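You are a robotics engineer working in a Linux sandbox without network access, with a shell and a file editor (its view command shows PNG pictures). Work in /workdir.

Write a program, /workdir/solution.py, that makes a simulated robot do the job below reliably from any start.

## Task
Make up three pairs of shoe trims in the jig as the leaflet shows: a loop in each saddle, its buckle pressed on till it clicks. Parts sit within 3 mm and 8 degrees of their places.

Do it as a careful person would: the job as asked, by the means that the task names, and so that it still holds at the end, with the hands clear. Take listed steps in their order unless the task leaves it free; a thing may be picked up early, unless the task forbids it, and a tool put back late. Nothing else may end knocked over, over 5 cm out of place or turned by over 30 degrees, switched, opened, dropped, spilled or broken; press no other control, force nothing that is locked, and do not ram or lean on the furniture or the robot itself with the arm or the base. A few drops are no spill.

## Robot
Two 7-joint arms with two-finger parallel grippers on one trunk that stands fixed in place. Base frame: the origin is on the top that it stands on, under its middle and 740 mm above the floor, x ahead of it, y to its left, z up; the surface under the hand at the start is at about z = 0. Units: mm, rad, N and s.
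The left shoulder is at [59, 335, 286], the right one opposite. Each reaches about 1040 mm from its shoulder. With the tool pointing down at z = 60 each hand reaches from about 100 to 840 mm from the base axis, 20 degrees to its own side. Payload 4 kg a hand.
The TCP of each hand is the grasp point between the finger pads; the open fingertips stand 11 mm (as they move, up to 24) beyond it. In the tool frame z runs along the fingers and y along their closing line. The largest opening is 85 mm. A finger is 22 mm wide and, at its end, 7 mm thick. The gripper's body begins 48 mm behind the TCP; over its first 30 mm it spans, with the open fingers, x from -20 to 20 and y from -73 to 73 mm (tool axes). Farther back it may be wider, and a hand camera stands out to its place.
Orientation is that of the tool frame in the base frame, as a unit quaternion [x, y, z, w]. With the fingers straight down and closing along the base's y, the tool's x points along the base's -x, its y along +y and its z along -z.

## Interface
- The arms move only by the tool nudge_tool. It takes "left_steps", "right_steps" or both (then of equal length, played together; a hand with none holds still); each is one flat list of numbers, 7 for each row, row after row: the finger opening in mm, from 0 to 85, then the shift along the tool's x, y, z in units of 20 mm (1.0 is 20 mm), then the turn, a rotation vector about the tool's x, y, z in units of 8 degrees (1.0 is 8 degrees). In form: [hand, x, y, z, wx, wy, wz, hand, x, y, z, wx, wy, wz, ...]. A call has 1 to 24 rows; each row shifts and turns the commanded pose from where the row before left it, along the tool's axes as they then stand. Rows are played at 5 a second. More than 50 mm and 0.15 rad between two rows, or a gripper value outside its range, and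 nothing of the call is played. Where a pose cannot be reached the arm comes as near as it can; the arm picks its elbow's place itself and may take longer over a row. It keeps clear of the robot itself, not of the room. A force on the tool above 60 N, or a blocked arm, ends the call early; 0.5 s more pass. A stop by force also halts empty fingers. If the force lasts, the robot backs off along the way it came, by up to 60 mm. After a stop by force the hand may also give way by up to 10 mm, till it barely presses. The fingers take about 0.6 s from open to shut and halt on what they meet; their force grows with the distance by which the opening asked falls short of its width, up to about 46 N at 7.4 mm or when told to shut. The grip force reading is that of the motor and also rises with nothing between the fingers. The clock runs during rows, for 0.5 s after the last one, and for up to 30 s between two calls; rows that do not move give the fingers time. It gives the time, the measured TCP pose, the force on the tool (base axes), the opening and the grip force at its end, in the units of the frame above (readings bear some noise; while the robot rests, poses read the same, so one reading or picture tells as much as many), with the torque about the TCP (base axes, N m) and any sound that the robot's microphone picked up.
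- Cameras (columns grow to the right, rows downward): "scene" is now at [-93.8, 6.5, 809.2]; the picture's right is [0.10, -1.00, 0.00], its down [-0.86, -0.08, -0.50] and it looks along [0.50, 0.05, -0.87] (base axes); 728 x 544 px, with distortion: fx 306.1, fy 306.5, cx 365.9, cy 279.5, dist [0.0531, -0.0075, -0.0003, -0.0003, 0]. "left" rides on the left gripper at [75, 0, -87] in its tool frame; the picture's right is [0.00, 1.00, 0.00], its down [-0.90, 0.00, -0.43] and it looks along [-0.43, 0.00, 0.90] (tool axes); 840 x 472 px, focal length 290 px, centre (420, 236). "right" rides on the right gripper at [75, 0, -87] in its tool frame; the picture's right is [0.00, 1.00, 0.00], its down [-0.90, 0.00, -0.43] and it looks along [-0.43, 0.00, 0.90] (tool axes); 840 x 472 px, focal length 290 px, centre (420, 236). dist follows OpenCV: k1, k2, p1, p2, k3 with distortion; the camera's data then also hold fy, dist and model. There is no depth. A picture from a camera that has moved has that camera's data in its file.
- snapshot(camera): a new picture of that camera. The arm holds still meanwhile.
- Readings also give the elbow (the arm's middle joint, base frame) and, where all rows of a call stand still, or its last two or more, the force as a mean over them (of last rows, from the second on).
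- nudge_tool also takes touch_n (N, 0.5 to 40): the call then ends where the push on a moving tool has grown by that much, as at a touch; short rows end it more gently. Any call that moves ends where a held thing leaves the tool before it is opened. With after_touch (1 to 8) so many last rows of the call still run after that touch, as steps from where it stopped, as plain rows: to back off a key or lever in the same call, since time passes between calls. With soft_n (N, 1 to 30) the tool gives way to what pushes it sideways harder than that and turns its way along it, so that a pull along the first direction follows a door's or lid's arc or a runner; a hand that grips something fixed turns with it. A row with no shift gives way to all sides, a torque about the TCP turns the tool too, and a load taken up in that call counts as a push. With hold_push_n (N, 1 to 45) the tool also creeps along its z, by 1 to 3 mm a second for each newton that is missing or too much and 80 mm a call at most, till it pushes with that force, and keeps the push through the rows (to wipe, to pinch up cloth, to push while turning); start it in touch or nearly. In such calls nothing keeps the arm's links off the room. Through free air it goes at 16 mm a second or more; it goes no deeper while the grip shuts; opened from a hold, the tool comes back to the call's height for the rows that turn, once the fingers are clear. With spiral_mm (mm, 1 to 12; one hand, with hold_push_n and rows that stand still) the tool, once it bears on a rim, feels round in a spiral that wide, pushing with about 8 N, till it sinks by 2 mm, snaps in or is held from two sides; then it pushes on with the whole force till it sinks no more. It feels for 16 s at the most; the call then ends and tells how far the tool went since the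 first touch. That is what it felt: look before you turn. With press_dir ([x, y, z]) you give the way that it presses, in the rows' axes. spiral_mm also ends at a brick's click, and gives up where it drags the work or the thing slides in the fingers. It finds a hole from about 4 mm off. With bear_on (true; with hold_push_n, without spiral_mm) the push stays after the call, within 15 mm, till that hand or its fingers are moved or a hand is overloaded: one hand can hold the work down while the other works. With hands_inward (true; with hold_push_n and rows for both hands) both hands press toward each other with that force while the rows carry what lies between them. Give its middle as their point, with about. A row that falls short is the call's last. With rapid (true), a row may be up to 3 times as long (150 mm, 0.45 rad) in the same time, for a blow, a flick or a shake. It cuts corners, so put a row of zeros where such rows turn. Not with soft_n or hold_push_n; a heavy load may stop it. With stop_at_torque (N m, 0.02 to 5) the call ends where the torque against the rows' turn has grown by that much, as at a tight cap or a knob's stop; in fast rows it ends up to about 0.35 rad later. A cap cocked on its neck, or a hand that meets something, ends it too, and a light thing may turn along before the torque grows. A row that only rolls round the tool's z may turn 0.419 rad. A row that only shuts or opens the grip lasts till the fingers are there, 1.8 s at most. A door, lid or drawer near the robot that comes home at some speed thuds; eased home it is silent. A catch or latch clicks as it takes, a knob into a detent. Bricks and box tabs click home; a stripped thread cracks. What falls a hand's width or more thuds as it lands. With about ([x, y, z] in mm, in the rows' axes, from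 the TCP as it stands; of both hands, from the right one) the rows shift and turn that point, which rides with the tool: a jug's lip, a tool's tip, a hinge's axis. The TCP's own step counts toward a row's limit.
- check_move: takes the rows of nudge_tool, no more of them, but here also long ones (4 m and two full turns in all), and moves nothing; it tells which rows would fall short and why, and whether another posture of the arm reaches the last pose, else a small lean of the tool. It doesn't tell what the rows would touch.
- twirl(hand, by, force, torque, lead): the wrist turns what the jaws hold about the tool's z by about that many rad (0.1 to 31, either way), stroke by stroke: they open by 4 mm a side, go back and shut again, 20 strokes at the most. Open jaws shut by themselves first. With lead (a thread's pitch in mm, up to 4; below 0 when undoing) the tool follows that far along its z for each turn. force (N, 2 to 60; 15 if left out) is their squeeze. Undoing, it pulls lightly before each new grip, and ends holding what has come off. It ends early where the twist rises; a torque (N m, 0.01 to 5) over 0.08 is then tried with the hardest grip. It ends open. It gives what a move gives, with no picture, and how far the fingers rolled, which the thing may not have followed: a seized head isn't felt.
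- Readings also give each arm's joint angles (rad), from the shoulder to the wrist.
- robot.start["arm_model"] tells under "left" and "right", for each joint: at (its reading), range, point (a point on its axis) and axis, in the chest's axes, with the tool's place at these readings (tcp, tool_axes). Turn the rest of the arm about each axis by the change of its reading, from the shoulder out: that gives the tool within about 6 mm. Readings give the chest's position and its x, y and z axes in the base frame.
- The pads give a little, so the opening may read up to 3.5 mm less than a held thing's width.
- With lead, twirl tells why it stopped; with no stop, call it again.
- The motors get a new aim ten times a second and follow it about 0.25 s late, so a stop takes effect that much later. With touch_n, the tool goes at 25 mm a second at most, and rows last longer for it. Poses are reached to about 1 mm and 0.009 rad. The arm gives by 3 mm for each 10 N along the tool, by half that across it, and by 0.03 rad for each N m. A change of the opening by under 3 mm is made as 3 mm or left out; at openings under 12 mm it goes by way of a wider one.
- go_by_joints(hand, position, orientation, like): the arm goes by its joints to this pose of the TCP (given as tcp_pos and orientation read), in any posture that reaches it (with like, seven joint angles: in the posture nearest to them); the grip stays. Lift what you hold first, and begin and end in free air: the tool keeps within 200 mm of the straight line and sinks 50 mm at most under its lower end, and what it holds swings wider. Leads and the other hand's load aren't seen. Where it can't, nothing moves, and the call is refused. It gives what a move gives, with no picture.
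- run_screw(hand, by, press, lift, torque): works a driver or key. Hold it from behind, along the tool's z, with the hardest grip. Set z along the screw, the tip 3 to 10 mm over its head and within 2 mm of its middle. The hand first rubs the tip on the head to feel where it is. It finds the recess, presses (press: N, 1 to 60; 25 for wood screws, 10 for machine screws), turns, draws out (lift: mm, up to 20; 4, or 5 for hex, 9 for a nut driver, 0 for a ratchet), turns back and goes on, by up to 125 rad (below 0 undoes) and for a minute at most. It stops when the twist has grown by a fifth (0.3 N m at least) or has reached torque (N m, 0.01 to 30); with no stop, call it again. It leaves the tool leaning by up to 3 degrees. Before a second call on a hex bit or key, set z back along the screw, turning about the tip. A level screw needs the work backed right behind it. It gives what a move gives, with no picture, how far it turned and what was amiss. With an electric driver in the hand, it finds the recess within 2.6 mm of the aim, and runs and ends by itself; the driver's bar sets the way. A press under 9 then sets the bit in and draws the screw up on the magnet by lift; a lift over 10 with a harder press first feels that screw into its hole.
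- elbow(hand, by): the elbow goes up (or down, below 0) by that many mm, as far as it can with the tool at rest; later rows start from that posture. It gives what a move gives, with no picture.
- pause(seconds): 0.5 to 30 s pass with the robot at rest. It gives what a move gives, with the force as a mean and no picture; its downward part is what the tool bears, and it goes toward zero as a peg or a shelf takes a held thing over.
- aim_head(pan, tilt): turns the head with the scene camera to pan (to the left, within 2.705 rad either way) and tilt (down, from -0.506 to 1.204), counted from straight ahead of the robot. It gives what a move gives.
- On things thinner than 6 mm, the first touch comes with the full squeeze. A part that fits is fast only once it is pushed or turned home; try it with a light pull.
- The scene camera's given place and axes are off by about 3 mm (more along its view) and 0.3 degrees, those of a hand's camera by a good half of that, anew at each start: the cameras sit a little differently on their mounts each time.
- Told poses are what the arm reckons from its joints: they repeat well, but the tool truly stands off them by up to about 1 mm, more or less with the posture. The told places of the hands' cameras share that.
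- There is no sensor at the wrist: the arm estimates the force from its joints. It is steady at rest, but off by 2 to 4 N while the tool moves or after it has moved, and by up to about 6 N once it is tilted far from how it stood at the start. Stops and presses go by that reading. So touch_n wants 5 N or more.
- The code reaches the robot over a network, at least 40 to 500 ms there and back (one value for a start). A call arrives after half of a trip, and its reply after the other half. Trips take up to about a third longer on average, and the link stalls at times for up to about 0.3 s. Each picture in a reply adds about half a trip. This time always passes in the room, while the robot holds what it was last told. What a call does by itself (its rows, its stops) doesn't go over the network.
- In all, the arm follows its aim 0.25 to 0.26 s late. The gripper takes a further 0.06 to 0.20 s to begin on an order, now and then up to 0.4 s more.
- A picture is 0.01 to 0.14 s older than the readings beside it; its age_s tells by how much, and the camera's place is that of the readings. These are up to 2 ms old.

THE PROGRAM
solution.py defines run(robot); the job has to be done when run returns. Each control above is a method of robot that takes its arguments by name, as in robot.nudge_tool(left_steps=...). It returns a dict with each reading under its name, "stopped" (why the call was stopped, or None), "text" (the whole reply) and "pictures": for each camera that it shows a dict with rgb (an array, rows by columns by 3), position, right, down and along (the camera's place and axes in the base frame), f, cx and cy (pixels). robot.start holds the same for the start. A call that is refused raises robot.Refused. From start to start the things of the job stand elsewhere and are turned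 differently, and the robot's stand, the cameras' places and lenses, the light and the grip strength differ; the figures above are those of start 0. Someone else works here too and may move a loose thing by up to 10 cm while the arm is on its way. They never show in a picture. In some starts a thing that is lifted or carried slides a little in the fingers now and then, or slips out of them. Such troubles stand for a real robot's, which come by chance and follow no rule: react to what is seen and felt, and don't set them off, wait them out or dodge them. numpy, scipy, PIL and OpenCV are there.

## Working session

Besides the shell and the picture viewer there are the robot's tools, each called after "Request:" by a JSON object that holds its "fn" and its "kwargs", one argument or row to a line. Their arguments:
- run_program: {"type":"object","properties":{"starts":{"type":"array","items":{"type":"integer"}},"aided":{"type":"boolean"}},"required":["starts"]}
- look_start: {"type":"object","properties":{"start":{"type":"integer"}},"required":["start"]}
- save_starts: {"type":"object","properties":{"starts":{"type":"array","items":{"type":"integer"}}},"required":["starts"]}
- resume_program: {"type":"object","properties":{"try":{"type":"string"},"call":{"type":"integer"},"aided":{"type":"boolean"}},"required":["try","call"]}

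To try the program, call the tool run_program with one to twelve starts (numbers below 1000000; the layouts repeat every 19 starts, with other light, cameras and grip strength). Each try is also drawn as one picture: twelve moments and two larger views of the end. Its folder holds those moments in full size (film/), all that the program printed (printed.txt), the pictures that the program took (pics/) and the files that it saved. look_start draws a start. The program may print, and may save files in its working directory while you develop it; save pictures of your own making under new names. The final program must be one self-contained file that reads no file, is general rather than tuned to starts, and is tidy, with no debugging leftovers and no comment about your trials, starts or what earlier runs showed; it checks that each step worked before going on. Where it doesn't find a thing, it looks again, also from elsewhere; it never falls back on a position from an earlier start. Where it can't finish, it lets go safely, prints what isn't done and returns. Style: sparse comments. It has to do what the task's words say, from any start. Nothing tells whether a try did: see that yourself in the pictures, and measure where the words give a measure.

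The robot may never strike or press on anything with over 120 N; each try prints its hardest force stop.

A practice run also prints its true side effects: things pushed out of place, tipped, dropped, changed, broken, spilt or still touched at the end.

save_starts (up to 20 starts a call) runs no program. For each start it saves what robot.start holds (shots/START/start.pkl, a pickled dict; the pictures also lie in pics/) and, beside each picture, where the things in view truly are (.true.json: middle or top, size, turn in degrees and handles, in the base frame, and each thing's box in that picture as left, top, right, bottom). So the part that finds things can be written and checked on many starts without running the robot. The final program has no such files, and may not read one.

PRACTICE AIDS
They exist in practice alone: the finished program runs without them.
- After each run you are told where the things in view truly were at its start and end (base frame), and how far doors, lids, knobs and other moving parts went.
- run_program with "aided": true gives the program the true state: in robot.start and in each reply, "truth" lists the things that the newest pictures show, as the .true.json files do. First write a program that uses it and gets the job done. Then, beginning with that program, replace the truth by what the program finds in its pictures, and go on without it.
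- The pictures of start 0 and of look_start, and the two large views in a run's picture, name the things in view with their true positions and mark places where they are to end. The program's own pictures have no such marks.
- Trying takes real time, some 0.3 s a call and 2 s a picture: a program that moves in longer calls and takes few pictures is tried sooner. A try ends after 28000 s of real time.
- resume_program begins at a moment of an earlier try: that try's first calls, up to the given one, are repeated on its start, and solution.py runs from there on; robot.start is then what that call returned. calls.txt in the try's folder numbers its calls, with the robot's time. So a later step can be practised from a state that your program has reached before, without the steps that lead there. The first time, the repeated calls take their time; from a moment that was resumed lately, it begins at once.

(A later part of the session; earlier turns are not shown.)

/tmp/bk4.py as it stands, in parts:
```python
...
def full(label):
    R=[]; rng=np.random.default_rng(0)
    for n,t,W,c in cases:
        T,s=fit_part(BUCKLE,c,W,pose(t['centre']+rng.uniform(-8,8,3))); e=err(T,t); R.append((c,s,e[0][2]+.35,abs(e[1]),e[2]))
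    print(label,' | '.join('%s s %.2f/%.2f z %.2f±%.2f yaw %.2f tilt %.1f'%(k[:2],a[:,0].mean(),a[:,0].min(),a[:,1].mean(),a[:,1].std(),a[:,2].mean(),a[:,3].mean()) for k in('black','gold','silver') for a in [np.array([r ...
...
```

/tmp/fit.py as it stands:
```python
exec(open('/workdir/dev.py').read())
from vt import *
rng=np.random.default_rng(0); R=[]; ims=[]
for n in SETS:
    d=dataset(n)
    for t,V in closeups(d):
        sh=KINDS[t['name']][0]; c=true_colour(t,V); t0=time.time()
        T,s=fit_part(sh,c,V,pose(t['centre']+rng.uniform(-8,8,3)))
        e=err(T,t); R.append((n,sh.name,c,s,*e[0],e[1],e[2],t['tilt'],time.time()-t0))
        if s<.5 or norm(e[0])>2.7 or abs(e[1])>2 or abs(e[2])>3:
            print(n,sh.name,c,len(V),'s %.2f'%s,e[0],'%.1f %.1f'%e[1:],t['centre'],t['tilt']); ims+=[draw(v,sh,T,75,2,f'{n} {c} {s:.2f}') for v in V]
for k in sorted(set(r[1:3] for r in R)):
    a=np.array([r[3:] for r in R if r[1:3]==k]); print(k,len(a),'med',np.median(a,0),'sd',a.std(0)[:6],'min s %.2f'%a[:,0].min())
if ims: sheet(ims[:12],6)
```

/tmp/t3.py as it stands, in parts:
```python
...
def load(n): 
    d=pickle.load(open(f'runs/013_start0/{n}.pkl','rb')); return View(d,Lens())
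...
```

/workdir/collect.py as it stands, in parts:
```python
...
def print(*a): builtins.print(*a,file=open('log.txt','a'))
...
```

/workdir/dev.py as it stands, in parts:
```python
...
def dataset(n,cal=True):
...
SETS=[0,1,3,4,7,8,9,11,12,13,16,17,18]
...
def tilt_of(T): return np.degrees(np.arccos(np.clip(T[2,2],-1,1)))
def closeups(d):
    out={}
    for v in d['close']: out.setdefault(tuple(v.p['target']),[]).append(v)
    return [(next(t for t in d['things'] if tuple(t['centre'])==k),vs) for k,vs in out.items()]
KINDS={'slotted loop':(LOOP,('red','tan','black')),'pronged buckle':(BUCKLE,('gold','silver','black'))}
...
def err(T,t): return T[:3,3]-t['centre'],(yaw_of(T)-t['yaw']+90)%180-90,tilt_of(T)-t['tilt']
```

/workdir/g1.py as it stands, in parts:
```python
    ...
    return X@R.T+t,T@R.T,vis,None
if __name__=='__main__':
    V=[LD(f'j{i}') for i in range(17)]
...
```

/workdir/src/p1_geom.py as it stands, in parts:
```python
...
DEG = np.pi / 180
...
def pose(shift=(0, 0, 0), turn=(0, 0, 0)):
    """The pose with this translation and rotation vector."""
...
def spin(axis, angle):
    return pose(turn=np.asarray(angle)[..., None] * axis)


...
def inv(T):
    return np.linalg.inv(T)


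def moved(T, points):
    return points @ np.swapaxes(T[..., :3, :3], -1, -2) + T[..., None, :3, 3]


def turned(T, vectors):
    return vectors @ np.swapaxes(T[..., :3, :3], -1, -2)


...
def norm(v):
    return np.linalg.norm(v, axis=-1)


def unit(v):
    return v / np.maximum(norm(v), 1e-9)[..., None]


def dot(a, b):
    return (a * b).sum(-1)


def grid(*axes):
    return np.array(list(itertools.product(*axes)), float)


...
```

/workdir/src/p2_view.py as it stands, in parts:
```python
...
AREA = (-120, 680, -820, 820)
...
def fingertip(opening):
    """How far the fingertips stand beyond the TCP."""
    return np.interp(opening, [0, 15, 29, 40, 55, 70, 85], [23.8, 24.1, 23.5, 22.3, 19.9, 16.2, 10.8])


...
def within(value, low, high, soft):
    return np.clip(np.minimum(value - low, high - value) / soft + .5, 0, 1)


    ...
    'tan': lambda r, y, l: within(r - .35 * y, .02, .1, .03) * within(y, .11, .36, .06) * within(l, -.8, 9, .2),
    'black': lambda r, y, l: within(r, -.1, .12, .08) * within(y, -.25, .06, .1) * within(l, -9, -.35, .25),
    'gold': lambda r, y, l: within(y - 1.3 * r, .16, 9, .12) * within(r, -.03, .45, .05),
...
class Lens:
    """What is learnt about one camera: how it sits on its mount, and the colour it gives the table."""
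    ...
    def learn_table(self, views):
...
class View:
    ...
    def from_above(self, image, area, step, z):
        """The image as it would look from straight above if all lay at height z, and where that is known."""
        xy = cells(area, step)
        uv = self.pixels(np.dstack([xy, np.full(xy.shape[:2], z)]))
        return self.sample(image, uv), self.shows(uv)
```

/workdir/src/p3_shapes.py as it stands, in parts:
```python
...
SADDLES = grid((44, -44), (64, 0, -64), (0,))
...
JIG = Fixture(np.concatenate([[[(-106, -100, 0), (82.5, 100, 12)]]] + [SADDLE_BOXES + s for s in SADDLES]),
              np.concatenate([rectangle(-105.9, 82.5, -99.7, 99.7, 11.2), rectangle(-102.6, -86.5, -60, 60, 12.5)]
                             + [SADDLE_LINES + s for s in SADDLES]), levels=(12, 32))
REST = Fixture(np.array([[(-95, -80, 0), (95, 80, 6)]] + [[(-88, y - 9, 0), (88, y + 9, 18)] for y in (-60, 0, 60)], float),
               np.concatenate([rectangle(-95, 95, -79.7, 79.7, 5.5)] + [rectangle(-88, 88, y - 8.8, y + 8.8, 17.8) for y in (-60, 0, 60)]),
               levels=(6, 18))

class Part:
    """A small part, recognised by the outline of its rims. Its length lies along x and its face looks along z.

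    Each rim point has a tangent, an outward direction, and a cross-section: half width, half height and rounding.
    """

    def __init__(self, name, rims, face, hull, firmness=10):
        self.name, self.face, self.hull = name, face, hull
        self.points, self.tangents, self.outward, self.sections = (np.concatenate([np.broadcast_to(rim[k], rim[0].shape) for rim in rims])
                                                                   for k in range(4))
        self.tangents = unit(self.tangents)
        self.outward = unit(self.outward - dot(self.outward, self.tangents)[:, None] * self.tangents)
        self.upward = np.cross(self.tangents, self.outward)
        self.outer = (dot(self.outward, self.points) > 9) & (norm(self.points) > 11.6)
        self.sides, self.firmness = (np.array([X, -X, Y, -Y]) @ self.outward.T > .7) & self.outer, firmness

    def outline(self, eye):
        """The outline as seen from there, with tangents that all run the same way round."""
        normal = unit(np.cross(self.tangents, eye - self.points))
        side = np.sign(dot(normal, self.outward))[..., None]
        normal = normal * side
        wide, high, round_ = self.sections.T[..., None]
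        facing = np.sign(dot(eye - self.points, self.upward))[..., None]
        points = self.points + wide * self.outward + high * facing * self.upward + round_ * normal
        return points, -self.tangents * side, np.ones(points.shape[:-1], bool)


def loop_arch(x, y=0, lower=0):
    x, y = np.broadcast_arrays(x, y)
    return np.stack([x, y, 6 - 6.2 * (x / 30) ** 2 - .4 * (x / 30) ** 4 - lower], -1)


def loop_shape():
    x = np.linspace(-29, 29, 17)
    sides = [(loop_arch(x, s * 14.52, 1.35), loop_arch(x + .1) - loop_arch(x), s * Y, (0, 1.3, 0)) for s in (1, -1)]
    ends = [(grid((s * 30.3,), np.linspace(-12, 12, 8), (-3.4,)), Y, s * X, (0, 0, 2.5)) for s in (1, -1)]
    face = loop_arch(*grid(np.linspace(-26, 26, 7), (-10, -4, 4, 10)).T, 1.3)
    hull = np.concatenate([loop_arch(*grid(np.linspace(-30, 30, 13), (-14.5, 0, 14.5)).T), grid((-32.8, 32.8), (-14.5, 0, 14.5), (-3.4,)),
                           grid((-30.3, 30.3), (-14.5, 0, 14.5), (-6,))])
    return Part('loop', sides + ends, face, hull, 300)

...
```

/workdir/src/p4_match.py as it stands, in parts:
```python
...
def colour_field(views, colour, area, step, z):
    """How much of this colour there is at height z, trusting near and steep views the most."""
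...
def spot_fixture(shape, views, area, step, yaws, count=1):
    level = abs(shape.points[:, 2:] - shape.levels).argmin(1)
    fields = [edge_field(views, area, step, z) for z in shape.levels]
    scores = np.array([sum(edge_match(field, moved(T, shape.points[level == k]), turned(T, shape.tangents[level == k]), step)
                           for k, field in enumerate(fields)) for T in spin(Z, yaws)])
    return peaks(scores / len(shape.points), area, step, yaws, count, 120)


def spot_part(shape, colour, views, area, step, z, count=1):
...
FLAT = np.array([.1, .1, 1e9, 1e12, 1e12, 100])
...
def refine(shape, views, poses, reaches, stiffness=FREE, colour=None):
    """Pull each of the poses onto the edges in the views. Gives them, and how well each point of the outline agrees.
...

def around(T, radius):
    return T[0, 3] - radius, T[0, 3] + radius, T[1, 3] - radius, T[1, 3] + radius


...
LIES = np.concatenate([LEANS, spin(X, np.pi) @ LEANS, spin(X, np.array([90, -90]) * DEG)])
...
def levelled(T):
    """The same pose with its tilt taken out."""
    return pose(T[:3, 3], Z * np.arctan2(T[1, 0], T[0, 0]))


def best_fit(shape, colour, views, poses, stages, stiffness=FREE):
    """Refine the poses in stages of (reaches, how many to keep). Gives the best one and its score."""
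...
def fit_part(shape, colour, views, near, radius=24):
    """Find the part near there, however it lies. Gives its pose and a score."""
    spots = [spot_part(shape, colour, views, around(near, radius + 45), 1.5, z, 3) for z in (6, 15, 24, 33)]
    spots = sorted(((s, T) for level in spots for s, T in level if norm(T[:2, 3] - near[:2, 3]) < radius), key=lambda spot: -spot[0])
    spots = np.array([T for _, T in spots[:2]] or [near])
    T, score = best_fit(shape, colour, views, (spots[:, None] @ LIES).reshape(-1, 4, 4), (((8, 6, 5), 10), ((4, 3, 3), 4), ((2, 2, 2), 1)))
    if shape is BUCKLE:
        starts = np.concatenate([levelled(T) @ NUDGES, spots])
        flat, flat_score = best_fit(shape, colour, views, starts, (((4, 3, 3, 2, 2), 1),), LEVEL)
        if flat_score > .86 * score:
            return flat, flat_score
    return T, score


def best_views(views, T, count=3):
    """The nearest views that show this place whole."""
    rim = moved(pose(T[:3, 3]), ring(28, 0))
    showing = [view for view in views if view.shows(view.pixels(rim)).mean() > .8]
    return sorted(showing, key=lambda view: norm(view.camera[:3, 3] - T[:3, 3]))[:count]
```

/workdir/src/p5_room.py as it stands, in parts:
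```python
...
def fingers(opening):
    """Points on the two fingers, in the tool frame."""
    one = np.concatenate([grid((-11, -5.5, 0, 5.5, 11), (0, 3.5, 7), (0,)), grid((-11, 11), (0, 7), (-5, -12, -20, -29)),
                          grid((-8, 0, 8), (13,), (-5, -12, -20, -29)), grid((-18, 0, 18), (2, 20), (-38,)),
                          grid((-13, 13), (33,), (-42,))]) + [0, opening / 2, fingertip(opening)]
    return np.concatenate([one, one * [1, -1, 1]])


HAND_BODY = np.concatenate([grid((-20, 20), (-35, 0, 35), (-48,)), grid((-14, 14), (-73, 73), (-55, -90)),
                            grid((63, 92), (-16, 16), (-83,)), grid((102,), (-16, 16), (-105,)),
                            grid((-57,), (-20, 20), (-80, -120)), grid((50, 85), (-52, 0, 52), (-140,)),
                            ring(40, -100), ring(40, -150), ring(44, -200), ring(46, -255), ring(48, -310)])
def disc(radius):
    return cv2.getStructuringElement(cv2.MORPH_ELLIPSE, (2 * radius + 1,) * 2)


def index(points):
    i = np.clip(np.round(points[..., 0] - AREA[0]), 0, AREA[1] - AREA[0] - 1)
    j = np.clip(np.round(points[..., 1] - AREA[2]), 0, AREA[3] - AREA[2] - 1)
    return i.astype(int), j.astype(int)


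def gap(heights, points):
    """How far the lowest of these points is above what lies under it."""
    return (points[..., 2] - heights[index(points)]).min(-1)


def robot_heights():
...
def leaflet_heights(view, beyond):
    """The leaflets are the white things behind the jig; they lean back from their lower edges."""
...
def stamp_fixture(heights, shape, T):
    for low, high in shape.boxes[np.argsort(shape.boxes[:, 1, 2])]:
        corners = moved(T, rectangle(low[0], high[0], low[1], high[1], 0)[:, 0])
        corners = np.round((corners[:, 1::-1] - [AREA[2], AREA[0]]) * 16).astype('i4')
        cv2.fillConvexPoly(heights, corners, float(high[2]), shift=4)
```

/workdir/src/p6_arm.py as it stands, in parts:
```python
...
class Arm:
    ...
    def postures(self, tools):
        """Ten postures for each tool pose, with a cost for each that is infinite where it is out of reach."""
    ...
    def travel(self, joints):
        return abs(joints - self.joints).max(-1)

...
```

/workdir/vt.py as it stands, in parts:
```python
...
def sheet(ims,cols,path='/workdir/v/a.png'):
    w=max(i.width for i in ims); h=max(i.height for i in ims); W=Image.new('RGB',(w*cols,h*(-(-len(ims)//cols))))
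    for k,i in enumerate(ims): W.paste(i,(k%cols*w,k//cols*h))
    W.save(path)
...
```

View /workdir/v/a.png

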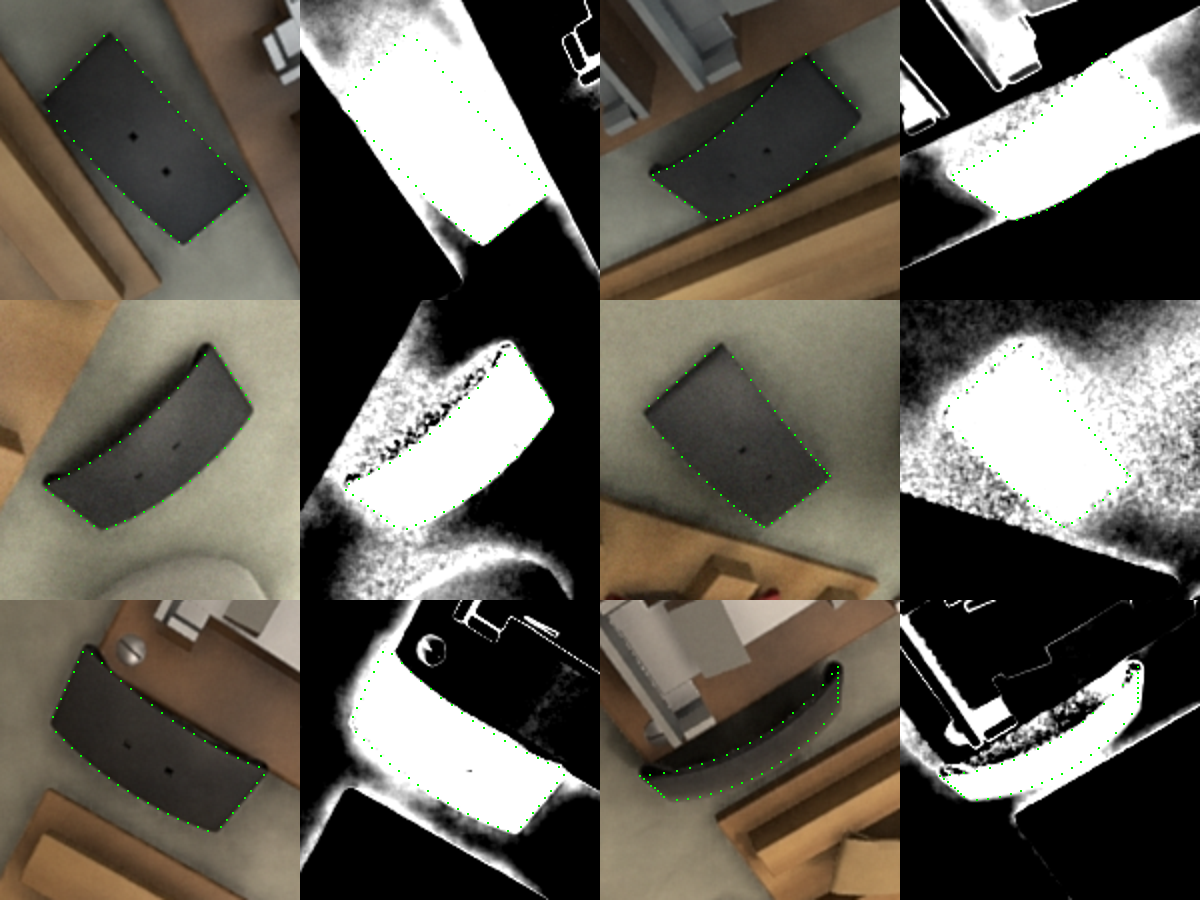

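```bash
cd /workdir; python - <<'E'
s=open('/workdir/src/p2_view.py').read()
s=s.replace("within(y, -.25, .06, .1) * within(l, -9, -.35, .25)","within(y - .6 * r, -.3, -.03, .07) * within(l, -9, -.45, .4)")
open('/workdir/src/p2_view.py','w').write(s)
s=open('/workdir/src/p4_match.py').read()
s=s.replace("spots = np.array([T for _, T in spots[:2]] or [near])","spots = np.array([T for _, T in spots[:2]] + [levelled(near)])")
s=s.replace("(spots[:, None] @ LIES).reshape(-1, 4, 4), (((8, 6, 5), 10), ((4, 3, 3), 4), ((2, 2, 2), 1)))","starts, (((8, 6, 5), 12), ((4, 3, 3), 4), ((2, 2, 2), 1)))")
s=s.replace("    T, score = best_fit(shape, colour, views, starts","    starts = np.concatenate([*(spots[:, None] @ LIES), near[None]])\n    T, score = best_fit(shape, colour, views, starts")
open('/workdir/src/p4_match.py','w').write(s)
E
python /tmp/fit.py & python /tmp/sv.py > /tmp/sv.txt; wait; cat /tmp/sv.txt
```

```text
7 loop red 2 s 0.72 [-0.    0.26  0.63] 0.1 3.7 [292.0, 291.0, 24.0] 0
18 loop black 2 s 0.40 [ 0.36 -0.78 -3.34] -0.1 -1.5 [376.0, 212.0, 13.0] 31
('buckle', 'black') 26 med [ 0.59 -0.18 -0.12 -0.73 -0.19  0.    0.    0.18] sd [0.04 0.97 0.78 0.54 0.24 0.  ] min s 0.50
('loop', 'black') 26 med [ 0.83  0.31  0.04  0.02  0.11  0.34 12.    0.13] sd [0.11 0.49 0.7  0.8  0.27 0.77] min s 0.40
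('loop', 'red') 26 med [ 0.92  0.21  0.19  0.2  -0.04  0.17  6.    0.13] sd [0.06 0.47 0.48 0.35 0.31 0.78] min s 0.72
('loop', 'tan') 26 med [0.85 0.15 0.42 0.22 0.05 0.83 3.   0.13] sd [0.06 0.44 0.61 0.65 0.34 1.04] min s 0.65
1 weak buckle black 3 0.38 0.32 [ 0.3  -0.86 -0.05] -1 0 [157.0, -175.0, 23.0]
7 weak buckle silver 3 0.54 0.52 [ 1.39 -0.61 -5.82] -0 0 [262.0, -148.0, 23.0]
8 weak buckle silver 3 0.60 0.40 [ 0.68  2.51 -3.29] 0 0 [340.0, -137.0, 23.0]
8 weak buckle black 3 0.43 0.31 [1.27 1.46 0.95] 3 0 [314.0, -83.0, 23.0]
18 weak buckle silver 3 0.66 0.49 [ 1.93 -0.05 -0.26] -0 170 [285.0, -149.0, 23.0]
10.396235466003418
('buckle', 'black') 26 true med [0.43 0.46 1.32 0.  ] min [0.35 0.31] false 90% [0.4  0.34] max [0.51 0.47]
('buckle', 'gold') 26 true med [0.54 0.5  1.5  0.  ] min [0.46 0.42] false 90% [0.14 0.05] max [0.14 0.05]
('buckle', 'silver') 26 true med [0.6  0.5  1.56 0.  ] min [0.52 0.37] false 90% [0.35 0.15] max [0.45 0.2 ]
('loop', 'black') 26 true med [0.82 0.72 1.34 0.4 ] min [0.59 0.52] false 90% [0.85 0.42] max [0.85 0.5 ]
('loop', 'red') 26 true med [0.9  0.84 0.93 0.54] min [0.69 0.57] false 90% [0. 0.] max [0 0]
('loop', 'tan') 26 true med [0.85 0.79 1.16 1.26] min [0.57 0.5 ] false 90% [0. 0.] max [0 0]
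```

```bash
cd /workdir; cat > /tmp/a.py <<'E'
exec(open('/workdir/dev.py').read())
from vt import *
ims=[]
for n in SETS:
    d=dataset(n); V=d['survey']+d['cal']; t0=time.time(); jy=d['jig'][1,3]; area=(30,540,max(jy-540,-800),jy+540)
    S=spot_fixture(REST,V,area,2.5,np.arange(0,180,3)*DEG,5); out=[]
    for s0,T in S:
        if norm(T[:2,3]-d['jig'][:2,3])<130: continue
        T,s=refine(REST,best_views(V,T,4) or V,T[None],(5,4,3,2,2),FLAT); T=T[0]
        t=min((t for t in d['things'] if 'rest' in t['name']),key=lambda t:norm(T[:2,3]-t['centre'][:2])); e=err(T,t)
        out.append('%.2f %.2f '%(s0,s[0])+('(%.1f %.1f %.1f)'%(*e[0][:2],e[1]%180-90) if norm(e[0][:2])<20 else 'false'))
    print(n,' | '.join(out),round(time.time()-t0,1))
    if n in(0,1,7,9,12,13):
        f=colour_field(V,'table',(0,560,area[2],area[3]),2,0); ims.append(Image.fromarray((f[::-1,::-1]*255).astype('u1')).convert('RGB'))
sheet(ims,3)
E
python /tmp/a.py
```

```text
0 0.60 0.63 (-0.2 -0.2 0.1) | 0.50 0.57 (-2.4 0.2 -0.0) | 0.20 0.19 false 1.9
1 0.73 0.65 (0.2 -0.7 -0.1) | 0.48 0.62 (0.2 -0.7 -0.4) | 0.22 0.22 false 1.8
3 0.65 0.62 (-0.2 0.8 -0.2) | 0.50 0.62 (-1.0 1.1 -0.3) | 0.23 0.30 false 1.7
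4 0.55 0.67 (0.6 0.5 -0.5) | 0.54 0.61 (-0.5 -0.1 -0.0) | 0.23 0.18 false 1.6
7 0.70 0.57 (0.0 1.6 0.2) | 0.52 0.59 (0.2 -0.3 0.0) | 0.20 0.25 false 1.6
8 0.65 0.54 (0.5 -1.1 0.6) | 0.43 0.44 (1.4 2.0 -0.4) | 0.23 0.17 false 1.6
9 0.66 0.66 (-0.2 -0.2 0.2) | 0.47 0.58 (-0.4 0.1 -0.2) | 0.22 0.17 false 1.6
11 0.72 0.63 (-0.3 0.8 0.0) | 0.45 0.59 (0.3 -0.4 -0.4) | 0.22 0.17 false 1.5
12 0.58 0.56 (0.4 0.4 0.1) | 0.45 0.55 (1.8 -0.9 -0.1) | 0.26 0.27 false | 0.24 0.21 false 1.7
13 0.62 0.64 (0.1 1.1 0.5) | 0.51 0.66 (0.9 -0.8 -0.2) | 0.21 0.27 false 1.7
16 0.64 0.56 (-0.3 -0.1 -0.1) | 0.41 0.67 (-1.5 1.3 -0.2) | 0.24 0.18 false 1.5
17 0.68 0.64 (1.4 0.3 -0.3) | 0.44 0.51 (-0.7 -0.4 0.2) | 0.24 0.20 false 1.5
18 0.72 0.77 (0.4 -1.2 -0.2) | 0.44 0.55 (1.3 -0.6 -0.2) | 0.23 0.18 false 1.6
```

View /workdir/v/a.png

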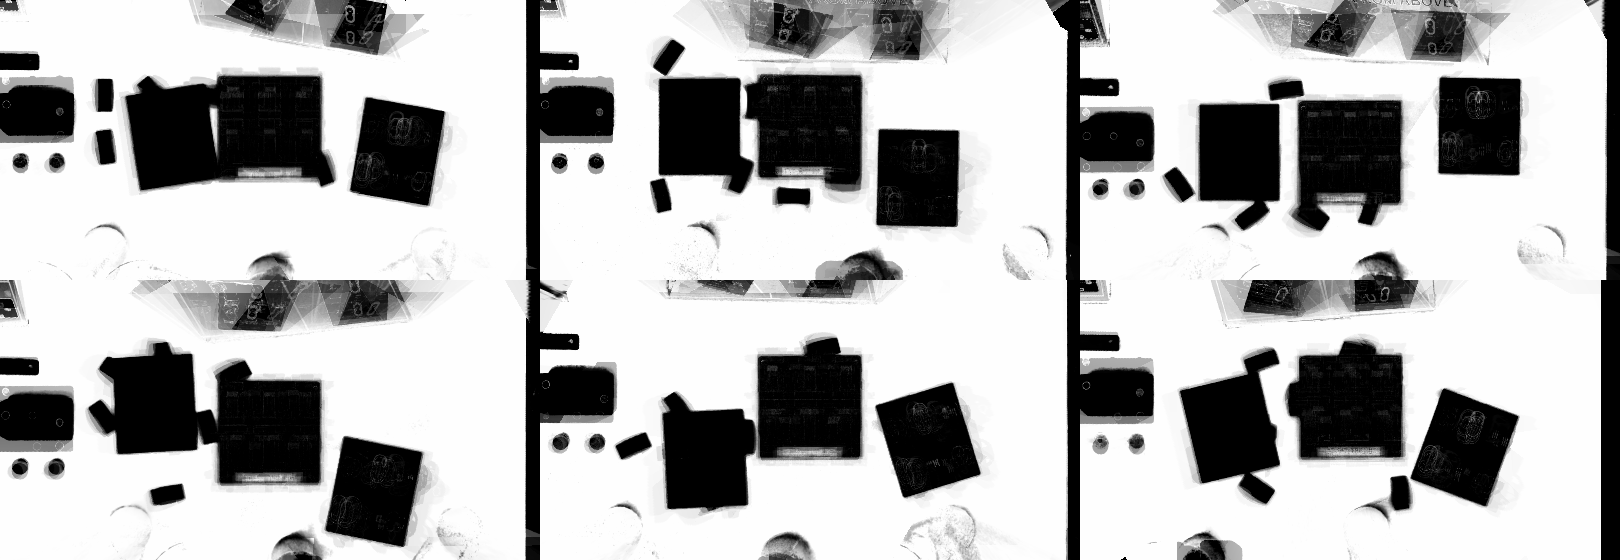

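```bash
cd /workdir; python - <<'E'
s=open('src/p3_shapes.py').read()
a=s.index('class Part:')
s=s[:a]+'''class Part:
    """A small part, recognised by the outline of its rims. Its length lies along x and its face looks along z.

    Each rim point has a tangent, an outward direction, and a cross-section: half width, half height and rounding.
    """

    def __init__(self, name, rims, face, skin, firmness, seat, sure):
        self.name, self.face, self.skin, self.firmness, self.seat, self.sure = name, face, skin, firmness, seat, sure
        self.points, tangents, outward, self.sections = (np.concatenate([np.broadcast_to(rim[k], rim[0].shape) for rim in rims])
                                                         for k in range(4))
        self.tangents = unit(tangents)
        self.outward = unit(outward - dot(outward, self.tangents)[:, None] * self.tangents)
        self.upward = np.cross(self.tangents, self.outward)
        outer = (dot(self.outward, self.points) > 9) & (norm(self.points) > 11.6)
        self.sides = (np.array([X, -X, Y, -Y]) @ self.outward.T > .7) & outer
        self.box = grid(*zip(skin.min(0), skin.max(0)))

    def outline(self, eye):
        """The outline as seen from there, with tangents that all run the same way round."""
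        normal = unit(np.cross(self.tangents, eye - self.points))
        side = np.sign(dot(normal, self.outward))[..., None]
        facing = np.sign(dot(eye - self.points, self.upward))[..., None]
        wide, high, rounding = self.sections.T[..., None]
        points = self.points + wide * self.outward + high * facing * self.upward + rounding * side * normal
        return points, -self.tangents * side, np.ones(points.shape[:-1], bool)


def loop_arch(x, y=0, lower=0):
    x, y = np.broadcast_arrays(x, y)
    return np.stack([x, y, 6 - 6.2 * (x / 30) ** 2 - .4 * (x / 30) ** 4 - lower], -1)


def loop_shape():
    x = np.linspace(-29, 29, 17)
    sides = [(loop_arch(x, s * 14.52, 1.35), loop_arch(x + .1) - loop_arch(x), s * Y, (0, 1.3, 0)) for s in (1, -1)]
    ends = [(grid((s * 30.3,), np.linspace(-12, 12, 8), (-3.4,)), Y, s * X, (0, 0, 2.5)) for s in (1, -1)]
    face = loop_arch(*grid(np.linspace(-26, 26, 7), (-10, -4, 4, 10)).T, 1.3)
    top = loop_arch(*grid(np.linspace(-32.8, 32.8, 95), np.linspace(-14.5, 14.5, 43)).T)
    under = np.where(abs(top[:, :1]) > 27, top * [1, 1, 0] - 6 * Z, top - 2.7 * Z)
    return Part('loop', sides + ends, face, np.concatenate([top, under]), firmness=300, seat=32, sure=.65)


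def buckle_shape():
    knots = np.array([(25.1, 0), (24.45, 4.5), (21, 8.6), (15, 11.2), (9, 11.95), (4, 11.17), (0, 11)])
    knots = np.concatenate([knots, knots[-2::-1] * [-1, 1]])
    curve = CubicSpline(np.arange(25), np.concatenate([knots, knots[-2::-1] * [1, -1]]), bc_type='periodic')

    def arch(xy):
        return np.column_stack([xy, 1.5 - 4.65 * (xy[:, 0] / 25) ** 2])

    u = np.arange(.3, 24, .6)
    centre, tangents = arch(curve(u)), unit(arch(curve(u + .01)) - arch(curve(u - .01)))
    outward, inner = np.cross(tangents, Z), abs(centre[:, 0]) > 11
    rims = [(centre, tangents, outward, (.35, 0, 2.05)), (centre[inner], tangents[inner], -outward[inner], (.35, 0, 2.05))]
    for s in (1, -1):
        rims += [(grid((s * 10.5,), (-4, -1.5, 1.5, 4), (2.6,)), Y, s * X, 0), (grid((-9, -6, 6, 9), (s * 5.55,), (3.1,)), X, s * Y, 0),
                 (grid((s * 3.6,), (-7.3, 7.3), (2.9,)), Y, s * X, 0)]
    plate = arch(np.concatenate([curve(np.arange(0, 24, .1)) * [1.1, 1.21] * k for k in np.linspace(0, 1, 40)]))
    skin = np.concatenate([plate + 2.3 * Z, np.maximum(plate - 1.5 * Z, [-99, -99, -4.65])])
    return Part('buckle', rims, centre + Z, skin, firmness=10, seat=38, sure=.45)


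LOOP, BUCKLE = loop_shape(), buckle_shape()
'''
open('src/p3_shapes.py','w').write(s)
E
cat >> src/p5_room.py <<'E'


class Item:
    def __init__(self, shape, colour, T, score=1):
        self.shape, self.colour, self.pose, self.score = shape, colour, T, score

    def distance(self, T):
        return norm(self.pose[:3, 3] - T[:3, 3])


class Room:
    """What stands on the table, as far as it is known."""

    def __init__(self, scene, jig):
        self.jig, self.rests, self.loose, self.seated = jig, [], [], {}
        self.walls = np.maximum(robot_heights(), leaflet_heights(scene, jig[0, 3] + 90))
        self.clutter = np.zeros_like(self.walls)
        self.ceiling = np.maximum(cv2.dilate(self.walls, disc(12)) + 12, 72)

    def seat(self, shape, saddle):
        return self.jig @ pose(SADDLES[saddle] + Z * shape.seat)

    def heights(self, without=()):
        heights = np.zeros_like(self.walls)
        for shape, T in [(REST, T) for T in self.rests] + [(JIG, self.jig)]:
            stamp_fixture(heights, shape, T)
        for item in [*self.loose, *self.seated.values()]:
            if item not in without:
                skin = moved(item.pose, item.shape.skin)
                np.maximum.at(heights, index(skin), skin[:, 2])
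        return np.maximum(heights, self.walls)

    def find_rests(self, views, area):
        spots = spot_fixture(REST, views, area, 2.5, np.arange(0, 180, 3) * DEG, 5)
        spots = [T for score, T in spots if score > .3 and norm(T[:3, 3] - self.jig[:3, 3]) > 130]
        self.rests = [adjusted(REST, best_views(views, T, 4), T) for T in spots]

    def find_parts(self, views, area):
        found = []
        for shape, colours in WANTED.items():
            for colour in colours:
                for hint, near in spot_part(shape, colour, views, area, 2, 14 if shape is LOOP else 22, 8):
                    showing = best_views(views, near)
                    if hint > .12 and showing and self.walls[index(near[:3, 3])] < 15:
                        found.append(Item(shape, colour, *fit_part(shape, colour, showing, near)))
        self.loose = []
        for item in sorted(found, key=lambda item: -item.score / item.shape.sure):
            known = any(item.distance(other.pose) < 16 or (item.colour == other.colour and item.distance(other.pose) < 27)
                        for other in self.loose)
            known |= any(item.distance(other.pose) < 12 for other in self.seated.values() if other.colour == item.colour)
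            if item.score > .45 * item.shape.sure and -3 < item.pose[2, 3] < 80 and not known:
                self.loose.append(item)

    def find_clutter(self, views, area):
        """Whatever is neither bare table nor known counts as an obstacle, and so does what was not seen."""
        bare = np.zeros(self.walls.shape, bool)
        seen = (colour_field(views, 'table', area, 2, 0) > .35).repeat(2, 0).repeat(2, 1)
        i, j = index(np.array([area[0], area[2]]))
        bare[i:i + seen.shape[0], j:j + seen.shape[1]] = seen
        unknown = ~bare & (cv2.dilate(self.heights(), disc(12)) == 0)
        self.clutter = 66 * cv2.morphologyEx(unknown.astype('f4'), cv2.MORPH_OPEN, disc(3))
E
python - <<'E'
s=open('/workdir/src/p4_match.py').read()
s=s.replace('''def around''','''def adjusted(shape, views, T, reaches=(5, 4, 3, 2, 2)):
    """The fixture's pose as these views have it, or the old one if they don't show it well."""
    if not views:
        return T
    poses, scores = refine(shape, views, T[None], reaches, FLAT)
    return poses[0] if scores[0] > .3 and norm(poses[0, :3, 3] - T[:3, 3]) < 7 else T


def around''')
open('/workdir/src/p4_match.py','w').write(s)
s=open('/workdir/src/p3_shapes.py').read()
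s+='''
# The leaflet's colours for the jig's three columns, from left to right as seen from its label.
WANTED = {LOOP: ('tan', 'black', 'red'), BUCKLE: ('black', 'silver', 'gold')}
'''
open('/workdir/src/p3_shapes.py','w').write(s)
E
cat > src/p7_plan.py <<'E'


# ---------------------------------------------------------------- planning

DOWN, HALF_TURN = spin(Y, np.pi), spin(Z, np.array([0, np.pi]))
REGRASP = 5


def grips(axis, width, rim, spots, depths):
    """Ways to pinch a part across this axis: tool poses in its frame, their widths and their costs."""
    g = grid(range(len(spots)), np.arange(0, 360, 6) * DEG, depths, (0, np.pi))
    spots, tip = spots[g[:, 0].astype(int)], fingertip(width)
    tools = pose(spots, g[:, 1:2] * axis) @ spin(Z, np.pi / 2 * axis[0]) @ DOWN @ pose((g[:, 2:3] - tip) * Z, g[:, 3:] * Z)
    contact = moved(inv(tools), rim)
    hold = (np.clip((tip - contact[..., 2]) / min(4, max(depths) / 3), 0, 1) * (abs(contact[..., 0]) < 11)).sum(1)
    cost = 4 * np.maximum(0, 1 - hold / 20) + .04 * norm(spots[:, :2])
    return tools[hold > 7], np.full((hold > 7).sum(), width), cost[hold > 7]


GRIPS = {
    LOOP: [np.concatenate(column) for column in zip(
        grips(Y, 29, loop_arch(np.arange(-32, 33), 0, 1.4), loop_arch(np.array([0, 7, -7, 14, -14, 21, -21]), 0, 1.4), (3.5, 5.5, 7.8, 11)),
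        grips(X, 65.6, grid((0,), range(-14, 15), (-3.4,)), grid((0,), (0, 6, -6), (-3.4,)), (1.5, 4, 7, 11)))],
    BUCKLE: grips(Y, 29, grid(np.r_[-11:-5:.5, 5.5:11.5:.5], (0,), (.9,)), np.array([.9 * Z]), (2.1, 4, 6)),
}


def lean(tools):
    return np.arccos(np.clip(-tools[..., 2, 2], -1, 1))


def hand_points(opening):
    return np.concatenate([fingers(opening), HAND_BODY])


def hover(tools, points, along):
    """The tool poses drawn back, in the given directions, until the hand is above everything on the table."""
    rise = np.maximum(76 - moved(tools, points)[..., 2].min(-1), 30)
    return pose(along * (rise / along[..., 2])[..., None]) @ tools


def posture(arm, tools, above):
    """The best posture for hovering from which the arm can also go down to the tool pose, and its cost."""
    (low, cost), (high, extra) = arm.postures(tools), arm.postures(above)
    cost = np.where(abs(high - low).max(-1) < 1, cost + .3 * extra + .15 * arm.travel(high), np.inf)
    return np.take_along_axis(high, cost.argmin(-1)[..., None, None], -2)[..., 0, :], cost.min(-1)


class Planner:
    """Weighs up how to take one part and where to put it: into its saddle, or on the table for a better grip."""

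    def __init__(self, room, arms, item, saddle, failures):
        self.room, self.arms, self.item, self.saddle, self.failures = room, arms, item, saddle, failures
        self.shape = item.shape
        self.heights = room.heights([item, room.seated.get((LOOP, saddle))])
        self.grown = [cv2.dilate(self.heights, disc(radius)) for radius in (1, 3)]
        self.lies = spin(X, np.array([0, 90, -90, 180] if self.shape is LOOP else [0]) * DEG)
        self.lies[:, 2, 3] = -turned(self.lies, self.shape.skin)[..., 2].min(1)
        self.turns = np.array([1, 2, 2, 3][:len(self.lies)])
        self.stages = None

    def tightness(self, tools, *openings):
        """A cost for how closely the hand passes other things; infinite where it would run into them."""
        digits = moved(tools, np.concatenate([fingers(opening) for opening in openings]))
        body = moved(tools, HAND_BODY)
        close, roomy = (gap(heights, digits) for heights in self.grown)
        cost = np.clip(1.5 - roomy, 0, 4) * .3 + np.clip(1 - close, 0, 3) + 4 * (gap(self.room.clutter, np.concatenate([digits, body], -2)) < 0)
        return np.where((gap(self.heights, digits) > -.5) & (gap(self.grown[1], body) > 6), cost, np.inf)

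    def distrust(self, arm, tools):
        """A cost for being like a move that has failed before."""
        cost = np.zeros(tools.shape[:-2])
        for name, T in self.failures:
            apart = norm(tools[..., :3, 3] - T[:3, 3]) / 40 + norm(norm(tools[..., :3, :3] - T[:3, :3])) / .6
            cost += (name == arm.name) * 4 * np.exp(-apart ** 2)
        return cost

    def access(self, arm, tools, opening, along, load=None):
        """Hovering postures for these tool poses, and the cost of getting there."""
        points = hand_points(opening) if load is None else np.concatenate([hand_points(opening), load])
        above = hover(tools, points, along)
        q, cost = posture(arm, tools, above)
        return q, np.where(gap(self.room.ceiling, moved(above, points)) > 0, cost + self.distrust(arm, tools), np.inf)

    def seating(self, arm, grips):
        """For each grip and both ways round: the hovering posture and the cost of going straight into the saddle."""
        tools = self.room.seat(self.shape, self.saddle) @ HALF_TURN @ grips[:, None]
        fits = (abs(grips[:, 1, 1]) > .9) & (lean(grips) < (26 if self.shape is LOOP else 13) * DEG)
        cost = 2 * lean(grips) + .03 * abs(grips[:, 0, 3] + grips[:, 0, 2] * 20)
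        if self.shape is BUCKLE:
            # Fingertips that reach below the buckle would meet the loop before the prongs do.
            overhang = -moved(grips, fingers(29))[..., 2].min(-1)
            fits, cost = fits & (overhang < 3.2), cost + np.maximum(0, overhang - 1.4)
        q, costs = np.zeros((len(grips), 2, 7)), np.full((len(grips), 2), np.inf)
        if fits.any():
            q[fits], costs[fits] = self.access(arm, tools[fits], 29, Z, self.shape.box * [1, 1, 0] + 32 * Z)
            costs[fits] += cost[fits, None] + self.tightness(tools[fits], 29, 40)
        return q, costs

    def laying(self, grips, width):
        """For each grip and each way to lie on the table: its cost, and how far the part has to fall."""
        tools = self.lies @ grips[:, None]
        fall = np.maximum(0, 1 - moved(tools, fingers(width))[..., 2].min(-1))
        cost = REGRASP * self.turns + lean(tools) + .25 * fall
        return np.where((lean(tools) < 52 * DEG) & (fall < 8), cost, np.inf), fall

    def free_places(self):
        """For each way to lie, poses on bare table from which the part can be taken further, with their costs."""
        bare = (np.maximum(self.heights, self.room.clutter) == 0).astype('u1')
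        spots = grid(range(140, 500, 20), range(AREA[2], AREA[3], 20), (0,))
        space = cv2.distanceTransform(bare, cv2.DIST_L2, 5)[index(spots)]
        way = .002 * (norm(spots - self.item.pose[:3, 3]) + norm(spots - self.room.jig[:3, 3])) + .03 * np.maximum(0, 65 - space)
        best = [i for i in np.argsort(way) if space[i] > 42 and i % 2 == 0][:90]
        places = (pose(spots[best])[:, None] @ spin(Z, np.arange(0, 360, 30) * DEG)).reshape(-1, 4, 4)
        way, stages = way[best].repeat(12), []
        seaters = [arm for arm in self.arms if self.seating(arm, spin(Y, np.array([-6, 0, 6]) * DEG) @ DOWN @ pose(-23.5 * Z))[1].min() < np.inf]
        for lie, angle in zip(self.lies, (0, -45, 45, 135)):
            grip = spin(X, angle * DEG) @ spin(Z, np.pi / 2) @ DOWN @ pose(-18 * Z) if angle else DOWN @ pose(-22.4 * Z)
            tools, opening = (places @ lie @ grip)[:, None] @ HALF_TURN, 78 if angle else 41
            tools[..., 2, 3] += 3 + 6 * bool(angle)
            onward = np.min([self.access(arm, tools, opening, -tools[..., :3, 2])[1] for arm in (self.arms if angle else seaters or self.arms)], 0)
            stages.append((places @ lie, way + (onward + self.tightness(tools, opening)).min(1)))
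        return stages

    def staging(self, arm, grip, width):
        """The best place on the table for a part held like this: (cost, the part's pose, hovering posture)."""
        self.stages = self.stages or self.free_places()
        options = [(np.inf, None, None)]
        (costs,), (falls,) = self.laying(grip[None], width)
        for (places, onward), cost, fall in zip(self.stages, costs, falls):
            if cost < np.inf and np.isfinite(onward).any():
                places, onward = pose(fall * Z) @ places[onward < np.inf], onward[onward < np.inf]
                q, access = self.access(arm, places @ grip, width, Z, moved(inv(grip), self.shape.box))
                total = cost + onward + access + self.tightness(places @ grip, width, width + 12)
                options.append((total.min(), places[total.argmin()], q[total.argmin()]))
        return min(options, key=lambda option: option[0])

    def grasp(self, arms, bias):
        """The best way to take the part: (arm, grip, width, opening, hovering posture), or None."""
        grips, widths, costs = GRIPS[self.shape]
        options = []
        for width, margin in itertools.product(np.unique(widths), (6.5, 4, 2.5)):
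            chosen = (widths == width) & (lean(self.item.pose @ grips) < 55 * DEG)
            some, opening = grips[chosen], width + 2 * margin
            tools = self.item.pose @ some
            cost = costs[chosen] + lean(tools) + .25 * (6.5 - margin) + self.tightness(tools, width, width + margin, opening)
            some, tools, cost = some[cost < np.inf], tools[cost < np.inf], cost[cost < np.inf]
            for arm in arms if len(some) else ():
                q, access = self.access(arm, tools, opening, -tools[:, :3, 2])
                direct, laid = self.seating(arm, some)[1].min(1), self.laying(some, width)[0].min(1)
                for i in np.flatnonzero(access + np.minimum(direct, laid) < np.inf):
                    options.append((cost[i] + access[i] + bias(arm), direct[i], laid[i] + 1, (arm, some[i], width, opening, q[i])))
        options.sort(key=lambda option: option[0] + min(option[1:3]))
        best, weighed = (np.inf, None), []
        for cost, direct, laid, plan in options:
            if cost + min(direct, laid) > best[0] - .3 or len(weighed) > 25:
                break
            arm, grip, width = plan[:3]
            if direct > laid and not any(arm is other and norm(grip[:3, :3] - like[:3, :3]).max() < .15 for other, like in weighed):
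                weighed.append((arm, grip))
                direct = min(direct, self.staging(arm, grip, width)[0])
            best = min(best, (cost + direct, plan), key=lambda option: option[0])
        return best[1]
E
cat > /tmp/pl.py <<'E'
exec(open('/workdir/dev.py').read())
class R: pass
def fake(n):
    r=R(); r.start=pickle.load(open(f'/workdir/shots/{n}/start.pkl','rb')); return r
def room_of(n):
    f=f'/tmp/room{n}.pkl'; d=dataset(n); sc=View(d['scene'],Lens()); sc.lens.learn_table([sc]); room=Room(sc,d['jig'])
    V=d['survey']+d['cal']; jy=int(d['jig'][1,3]); area=(30,560,max(jy-560,-800),jy+560)
    if os.path.exists(f):
        room.rests,L=pickle.load(open(f,'rb')); room.loose=[Item(LOOP if a=='loop' else BUCKLE,*b) for a,*b in L]
    else:
        room.find_rests(V,area); room.find_parts(V,area); pickle.dump((room.rests,[(i.shape.name,i.colour,i.pose,i.score) for i in room.loose]),open(f,'wb'))
    room.find_clutter(V,area); return d,room
if __name__=='__main__':
  for n in map(int,sys.argv[1:]):
    d,room=room_of(n); r=fake(n); arms=[Arm(r,'left'),Arm(r,'right')]; t0=time.time(); out=[]
    for it in room.loose:
        t=min((t for t in d['things'] if t['name'] in KINDS),key=lambda t:norm(it.pose[:3,3]-t['centre']))
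        if norm(it.pose[:3,3]-t['centre'])>10: out.append(f'false {it.shape.name} {it.colour} {it.score:.2f} {it.pose[:3,3].round()}'); continue
        k=WANTED[it.shape].index(it.colour)+3; P=Planner(room,arms,it,k,[]); p=P.grasp(arms,lambda a:0)
        if p is None: out.append(f'NONE {it.shape.name} {t["centre"]} {t["tilt"]}'); continue
        arm,G,w,o,q=p; di=P.seating(arm,G[None])[1].min(); ti=P.tightness((it.pose@G)[None],w,o)[0]
        if di==np.inf or ti>1 or o-w<9:
            s=f'{it.shape.name} {t["centre"]} t{t["tilt"]} {arm.name} w{w:.0f} m{(o-w)/2} lean {lean(it.pose@G)/DEG:.0f}/{lean(G)/DEG:.0f} tight {ti:.1f} '
            if di==np.inf: c,T,_=P.staging(arm,G,w); s+=f'stage {c:.1f} {T[:3,3].round()} t{tilt_of(T):.0f}'
            out.append(s)
    print(n,'%.0fs'%(time.time()-t0),len(room.loose),'\n   '.join(['']+out),flush=True)
E
python /tmp/pl.py 0 1 3 4 7 8 > /tmp/o1.txt 2>&1 & python /tmp/pl.py 9 11 12 13 16 17 18 > /tmp/o2.txt 2>&1; wait; cat /tmp/o1.txt /tmp/o2.txt
```

```text
0 2s 14 
   loop [374.0, 234.0, 15.0] t17 left w29 m2.5 lean 1/18 tight 1.2 
   false loop black 0.41 [428. 545.  13.]
   false buckle black 0.23 [434. 484.  18.]
1 3s 13 
   loop [208.0, 238.0, 9.0] t13 right w29 m2.5 lean 15/12 tight 0.0 
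   loop [206.0, 37.0, 18.0] t0 right w66 m6.5 lean 0/0 tight 0.2 stage 6.2 [140.  20.   6.] t0
   loop [353.0, 213.0, 12.0] t153 right w66 m6.5 lean 14/138 tight 0.3 stage 12.6 [360. -60.  15.] t90
   loop [167.0, 132.0, 6.0] t178 right w66 m6.5 lean 40/138 tight 0.1 stage 12.6 [360. -60.  15.] t90
   false buckle black 0.31 [432. 592.   9.]
3 2s 15 
   false buckle black 0.39 [384. 542.   7.]
   false loop black 0.44 [382. 580.  15.]
   false loop black 0.42 [386. 610.   8.]
4 3s 14 
   loop [224.0, 382.0, 16.0] t11 right w66 m6.5 lean 5/18 tight 0.1 stage 8.2 [140.  60.  12.] t0
   loop [321.0, 404.0, 16.0] t10 left w66 m6.5 lean 10/0 tight 0.0 stage 7.2 [440. 260.   8.] t0
   loop [182.0, 315.0, 13.0] t13 right w29 m6.5 lean 17/24 tight 1.3 
   false loop black 0.31 [435. 593.   9.]
   false loop black 0.29 [192. 290.  23.]
7 2s 15 
   false buckle black 0.31 [383. 542.   8.]
   false loop black 0.35 [368. 593.  35.]
   false buckle silver 0.20 [484. 600.  -2.]
8 1s 13 
   loop [469.0, 400.0, 12.0] t30 left w29 m6.5 lean 27/0 tight 4.0 
   NONE loop [413.0, 171.0, 12.0] 11
   false buckle silver 0.22 [235. 598.  16.]
9 2s 16 
   loop [375.0, 357.0, 15.0] t18 left w29 m6.5 lean 1/18 tight 1.7 
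   loop [131.0, 253.0, 6.0] t0 right w29 m6.5 lean 21/24 tight 2.1 
   loop [264.0, 174.0, 6.0] t0 right w66 m2.5 lean 0/0 tight 0.0 stage 6.5 [ 320. -140.    6.] t0
   loop [369.0, 119.0, 12.0] t12 right w29 m2.5 lean 1/12 tight 1.2 
   buckle [82.0, -209.0, 23.0] t0 left w29 m6.5 lean 18/18 tight 0.0 stage 7.3 [ 320. -140.    7.] t0
   false buckle black 0.31 [386. 543.   5.]
   false loop tan 0.42 [138. 227.  15.]
   false loop black 0.38 [373. 608.  30.]
   false buckle black 0.25 [366. 576.  38.]
11 4s 15 
   loop [176.0, 125.0, 6.0] t0 left w29 m4.0 lean 7/6 tight 0.0 
   loop [303.0, 298.0, 18.0] t26 right w66 m6.5 lean 2/24 tight 0.0 stage 8.7 [140. 220.  13.] t0
   loop [385.0, 149.0, 14.0] t8 left w29 m6.5 lean 2/12 tight 0.0 stage 7.0 [ 420. -140.    7.] t0
   false buckle black 0.25 [436. 538.   4.]
   false buckle black 0.21 [414. 593.  34.]
   false loop black 0.30 [429. 605.  12.]
12 2s 15 
   loop [420.0, -77.0, 12.0] t12 left w29 m2.5 lean 1/12 tight 4.2 
   false buckle black 0.46 [433. 460.   2.]
   loop [245.0, 76.0, 11.0] t21 left w66 m6.5 lean 21/0 tight 0.4 stage 6.1 [140. -20.   6.] t0
   false buckle black 0.30 [430. 414.  14.]
   false loop black 0.38 [429. 493.  13.]
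13 2s 14 
   loop [134.0, -398.0, 6.0] t0 right w29 m6.5 lean 36/36 tight 0.2 stage 6.9 [ 420. -460.    6.] t0
   buckle [202.0, -455.0, 23.0] t0 right w29 m6.5 lean 12/12 tight 0.0 stage 6.9 [ 420. -460.    6.] t0
   loop [319.0, -190.0, 13.0] t35 left w29 m2.5 lean 34/0 tight 5.8 
   loop [413.0, -313.0, 13.0] t12 right w66 m4.0 lean 11/6 tight 5.7 stage 6.5 [ 420. -460.    7.] t0
   NONE loop [254.0, -120.0, 16.0] 6
   false loop black 0.35 [433. 195.   3.]
   false buckle silver 0.21 [232. 119.  26.]
16 2s 15 
   loop [355.0, 362.0, 6.0] t0 left w29 m2.5 lean 8/6 tight 4.2 
   loop [278.0, 333.0, 15.0] t6 right w66 m6.5 lean 10/12 tight 0.0 stage 7.8 [440. 300.  11.] t0
   loop [196.0, 268.0, 16.0] t7 right w66 m2.5 lean 3/6 tight 0.5 stage 7.6 [ 280. -140.   10.] t0
   buckle [94.0, -241.0, 23.0] t0 left w29 m6.5 lean 12/12 tight 0.0 stage 6.8 [ 280. -140.    6.] t0
   false loop black 0.44 [384. 544.   4.]
   false buckle silver 0.25 [186. 484.  10.]
   false buckle silver 0.21 [526. 601.   7.]
17 2s 15 
   loop [220.0, 290.0, 15.0] t5 right w66 m6.5 lean 5/0 tight 0.0 stage 7.1 [140.  60.   8.] t0
   loop [415.0, -14.0, 13.0] t34 left w66 m6.5 lean 16/18 tight 0.0 stage 8.1 [440.  20.  12.] t0
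   false buckle black 0.24 [417. 530.  34.]
   false buckle black 0.24 [438. 494.   3.]
   false loop black 0.34 [428. 555.  14.]
18 2s 13 
   loop [427.0, 322.0, 6.0] t0 left w29 m2.5 lean 12/12 tight 1.2 
   loop [347.0, -10.0, 12.0] t12 right w29 m4.0 lean 1/12 tight 1.2 
   NONE buckle [285.0, -149.0, 23.0] 0
   loop [376.0, 212.0, 13.0] t31 left w66 m6.5 lean 43/12 tight 0.1 stage 7.9 [ 400. -100.   11.] t0
   false buckle silver 0.22 [240. 594.  14.]
```

```bash
cd /workdir; cat > /tmp/a.py <<'E'
__name__='x'; exec(open('/tmp/pl.py').read())
from vt import *
ims=[]
for n,c in((8,(413,171)),(13,(254,-120)),(13,(319,-190)),(13,(413,-313)),(12,(420,-77)),(16,(355,362))):
    d,room=room_of(n); it=min(room.loose,key=lambda i:norm(i.pose[:2,3]-c)); H=room.heights()
    t,V=min(closeups(d),key=lambda x:norm(np.array(x[0]['centre'][:2])-c)); area=(c[0]-75,c[0]+75,c[1]-75,c[1]+75)
    top,_=V[0].from_above(V[0].rgb,area,.5,15); ims.append(Image.fromarray(top[::-1,::-1]))
    i,j=index(np.array(c)); h=H[i-75:i+75,j-75:j+75]; k=room.clutter[i-75:i+75,j-75:j+75]
    im=cv2.applyColorMap(np.clip(h*7,0,255).astype('u1'),cv2.COLORMAP_TURBO)[...,::-1].copy(); im[k>0]=255
    ims.append(Image.fromarray(im[::-1,::-1]).resize((300,300),0))
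sheet(ims,6)
E
python /tmp/a.py
```

```text
(no output)
```

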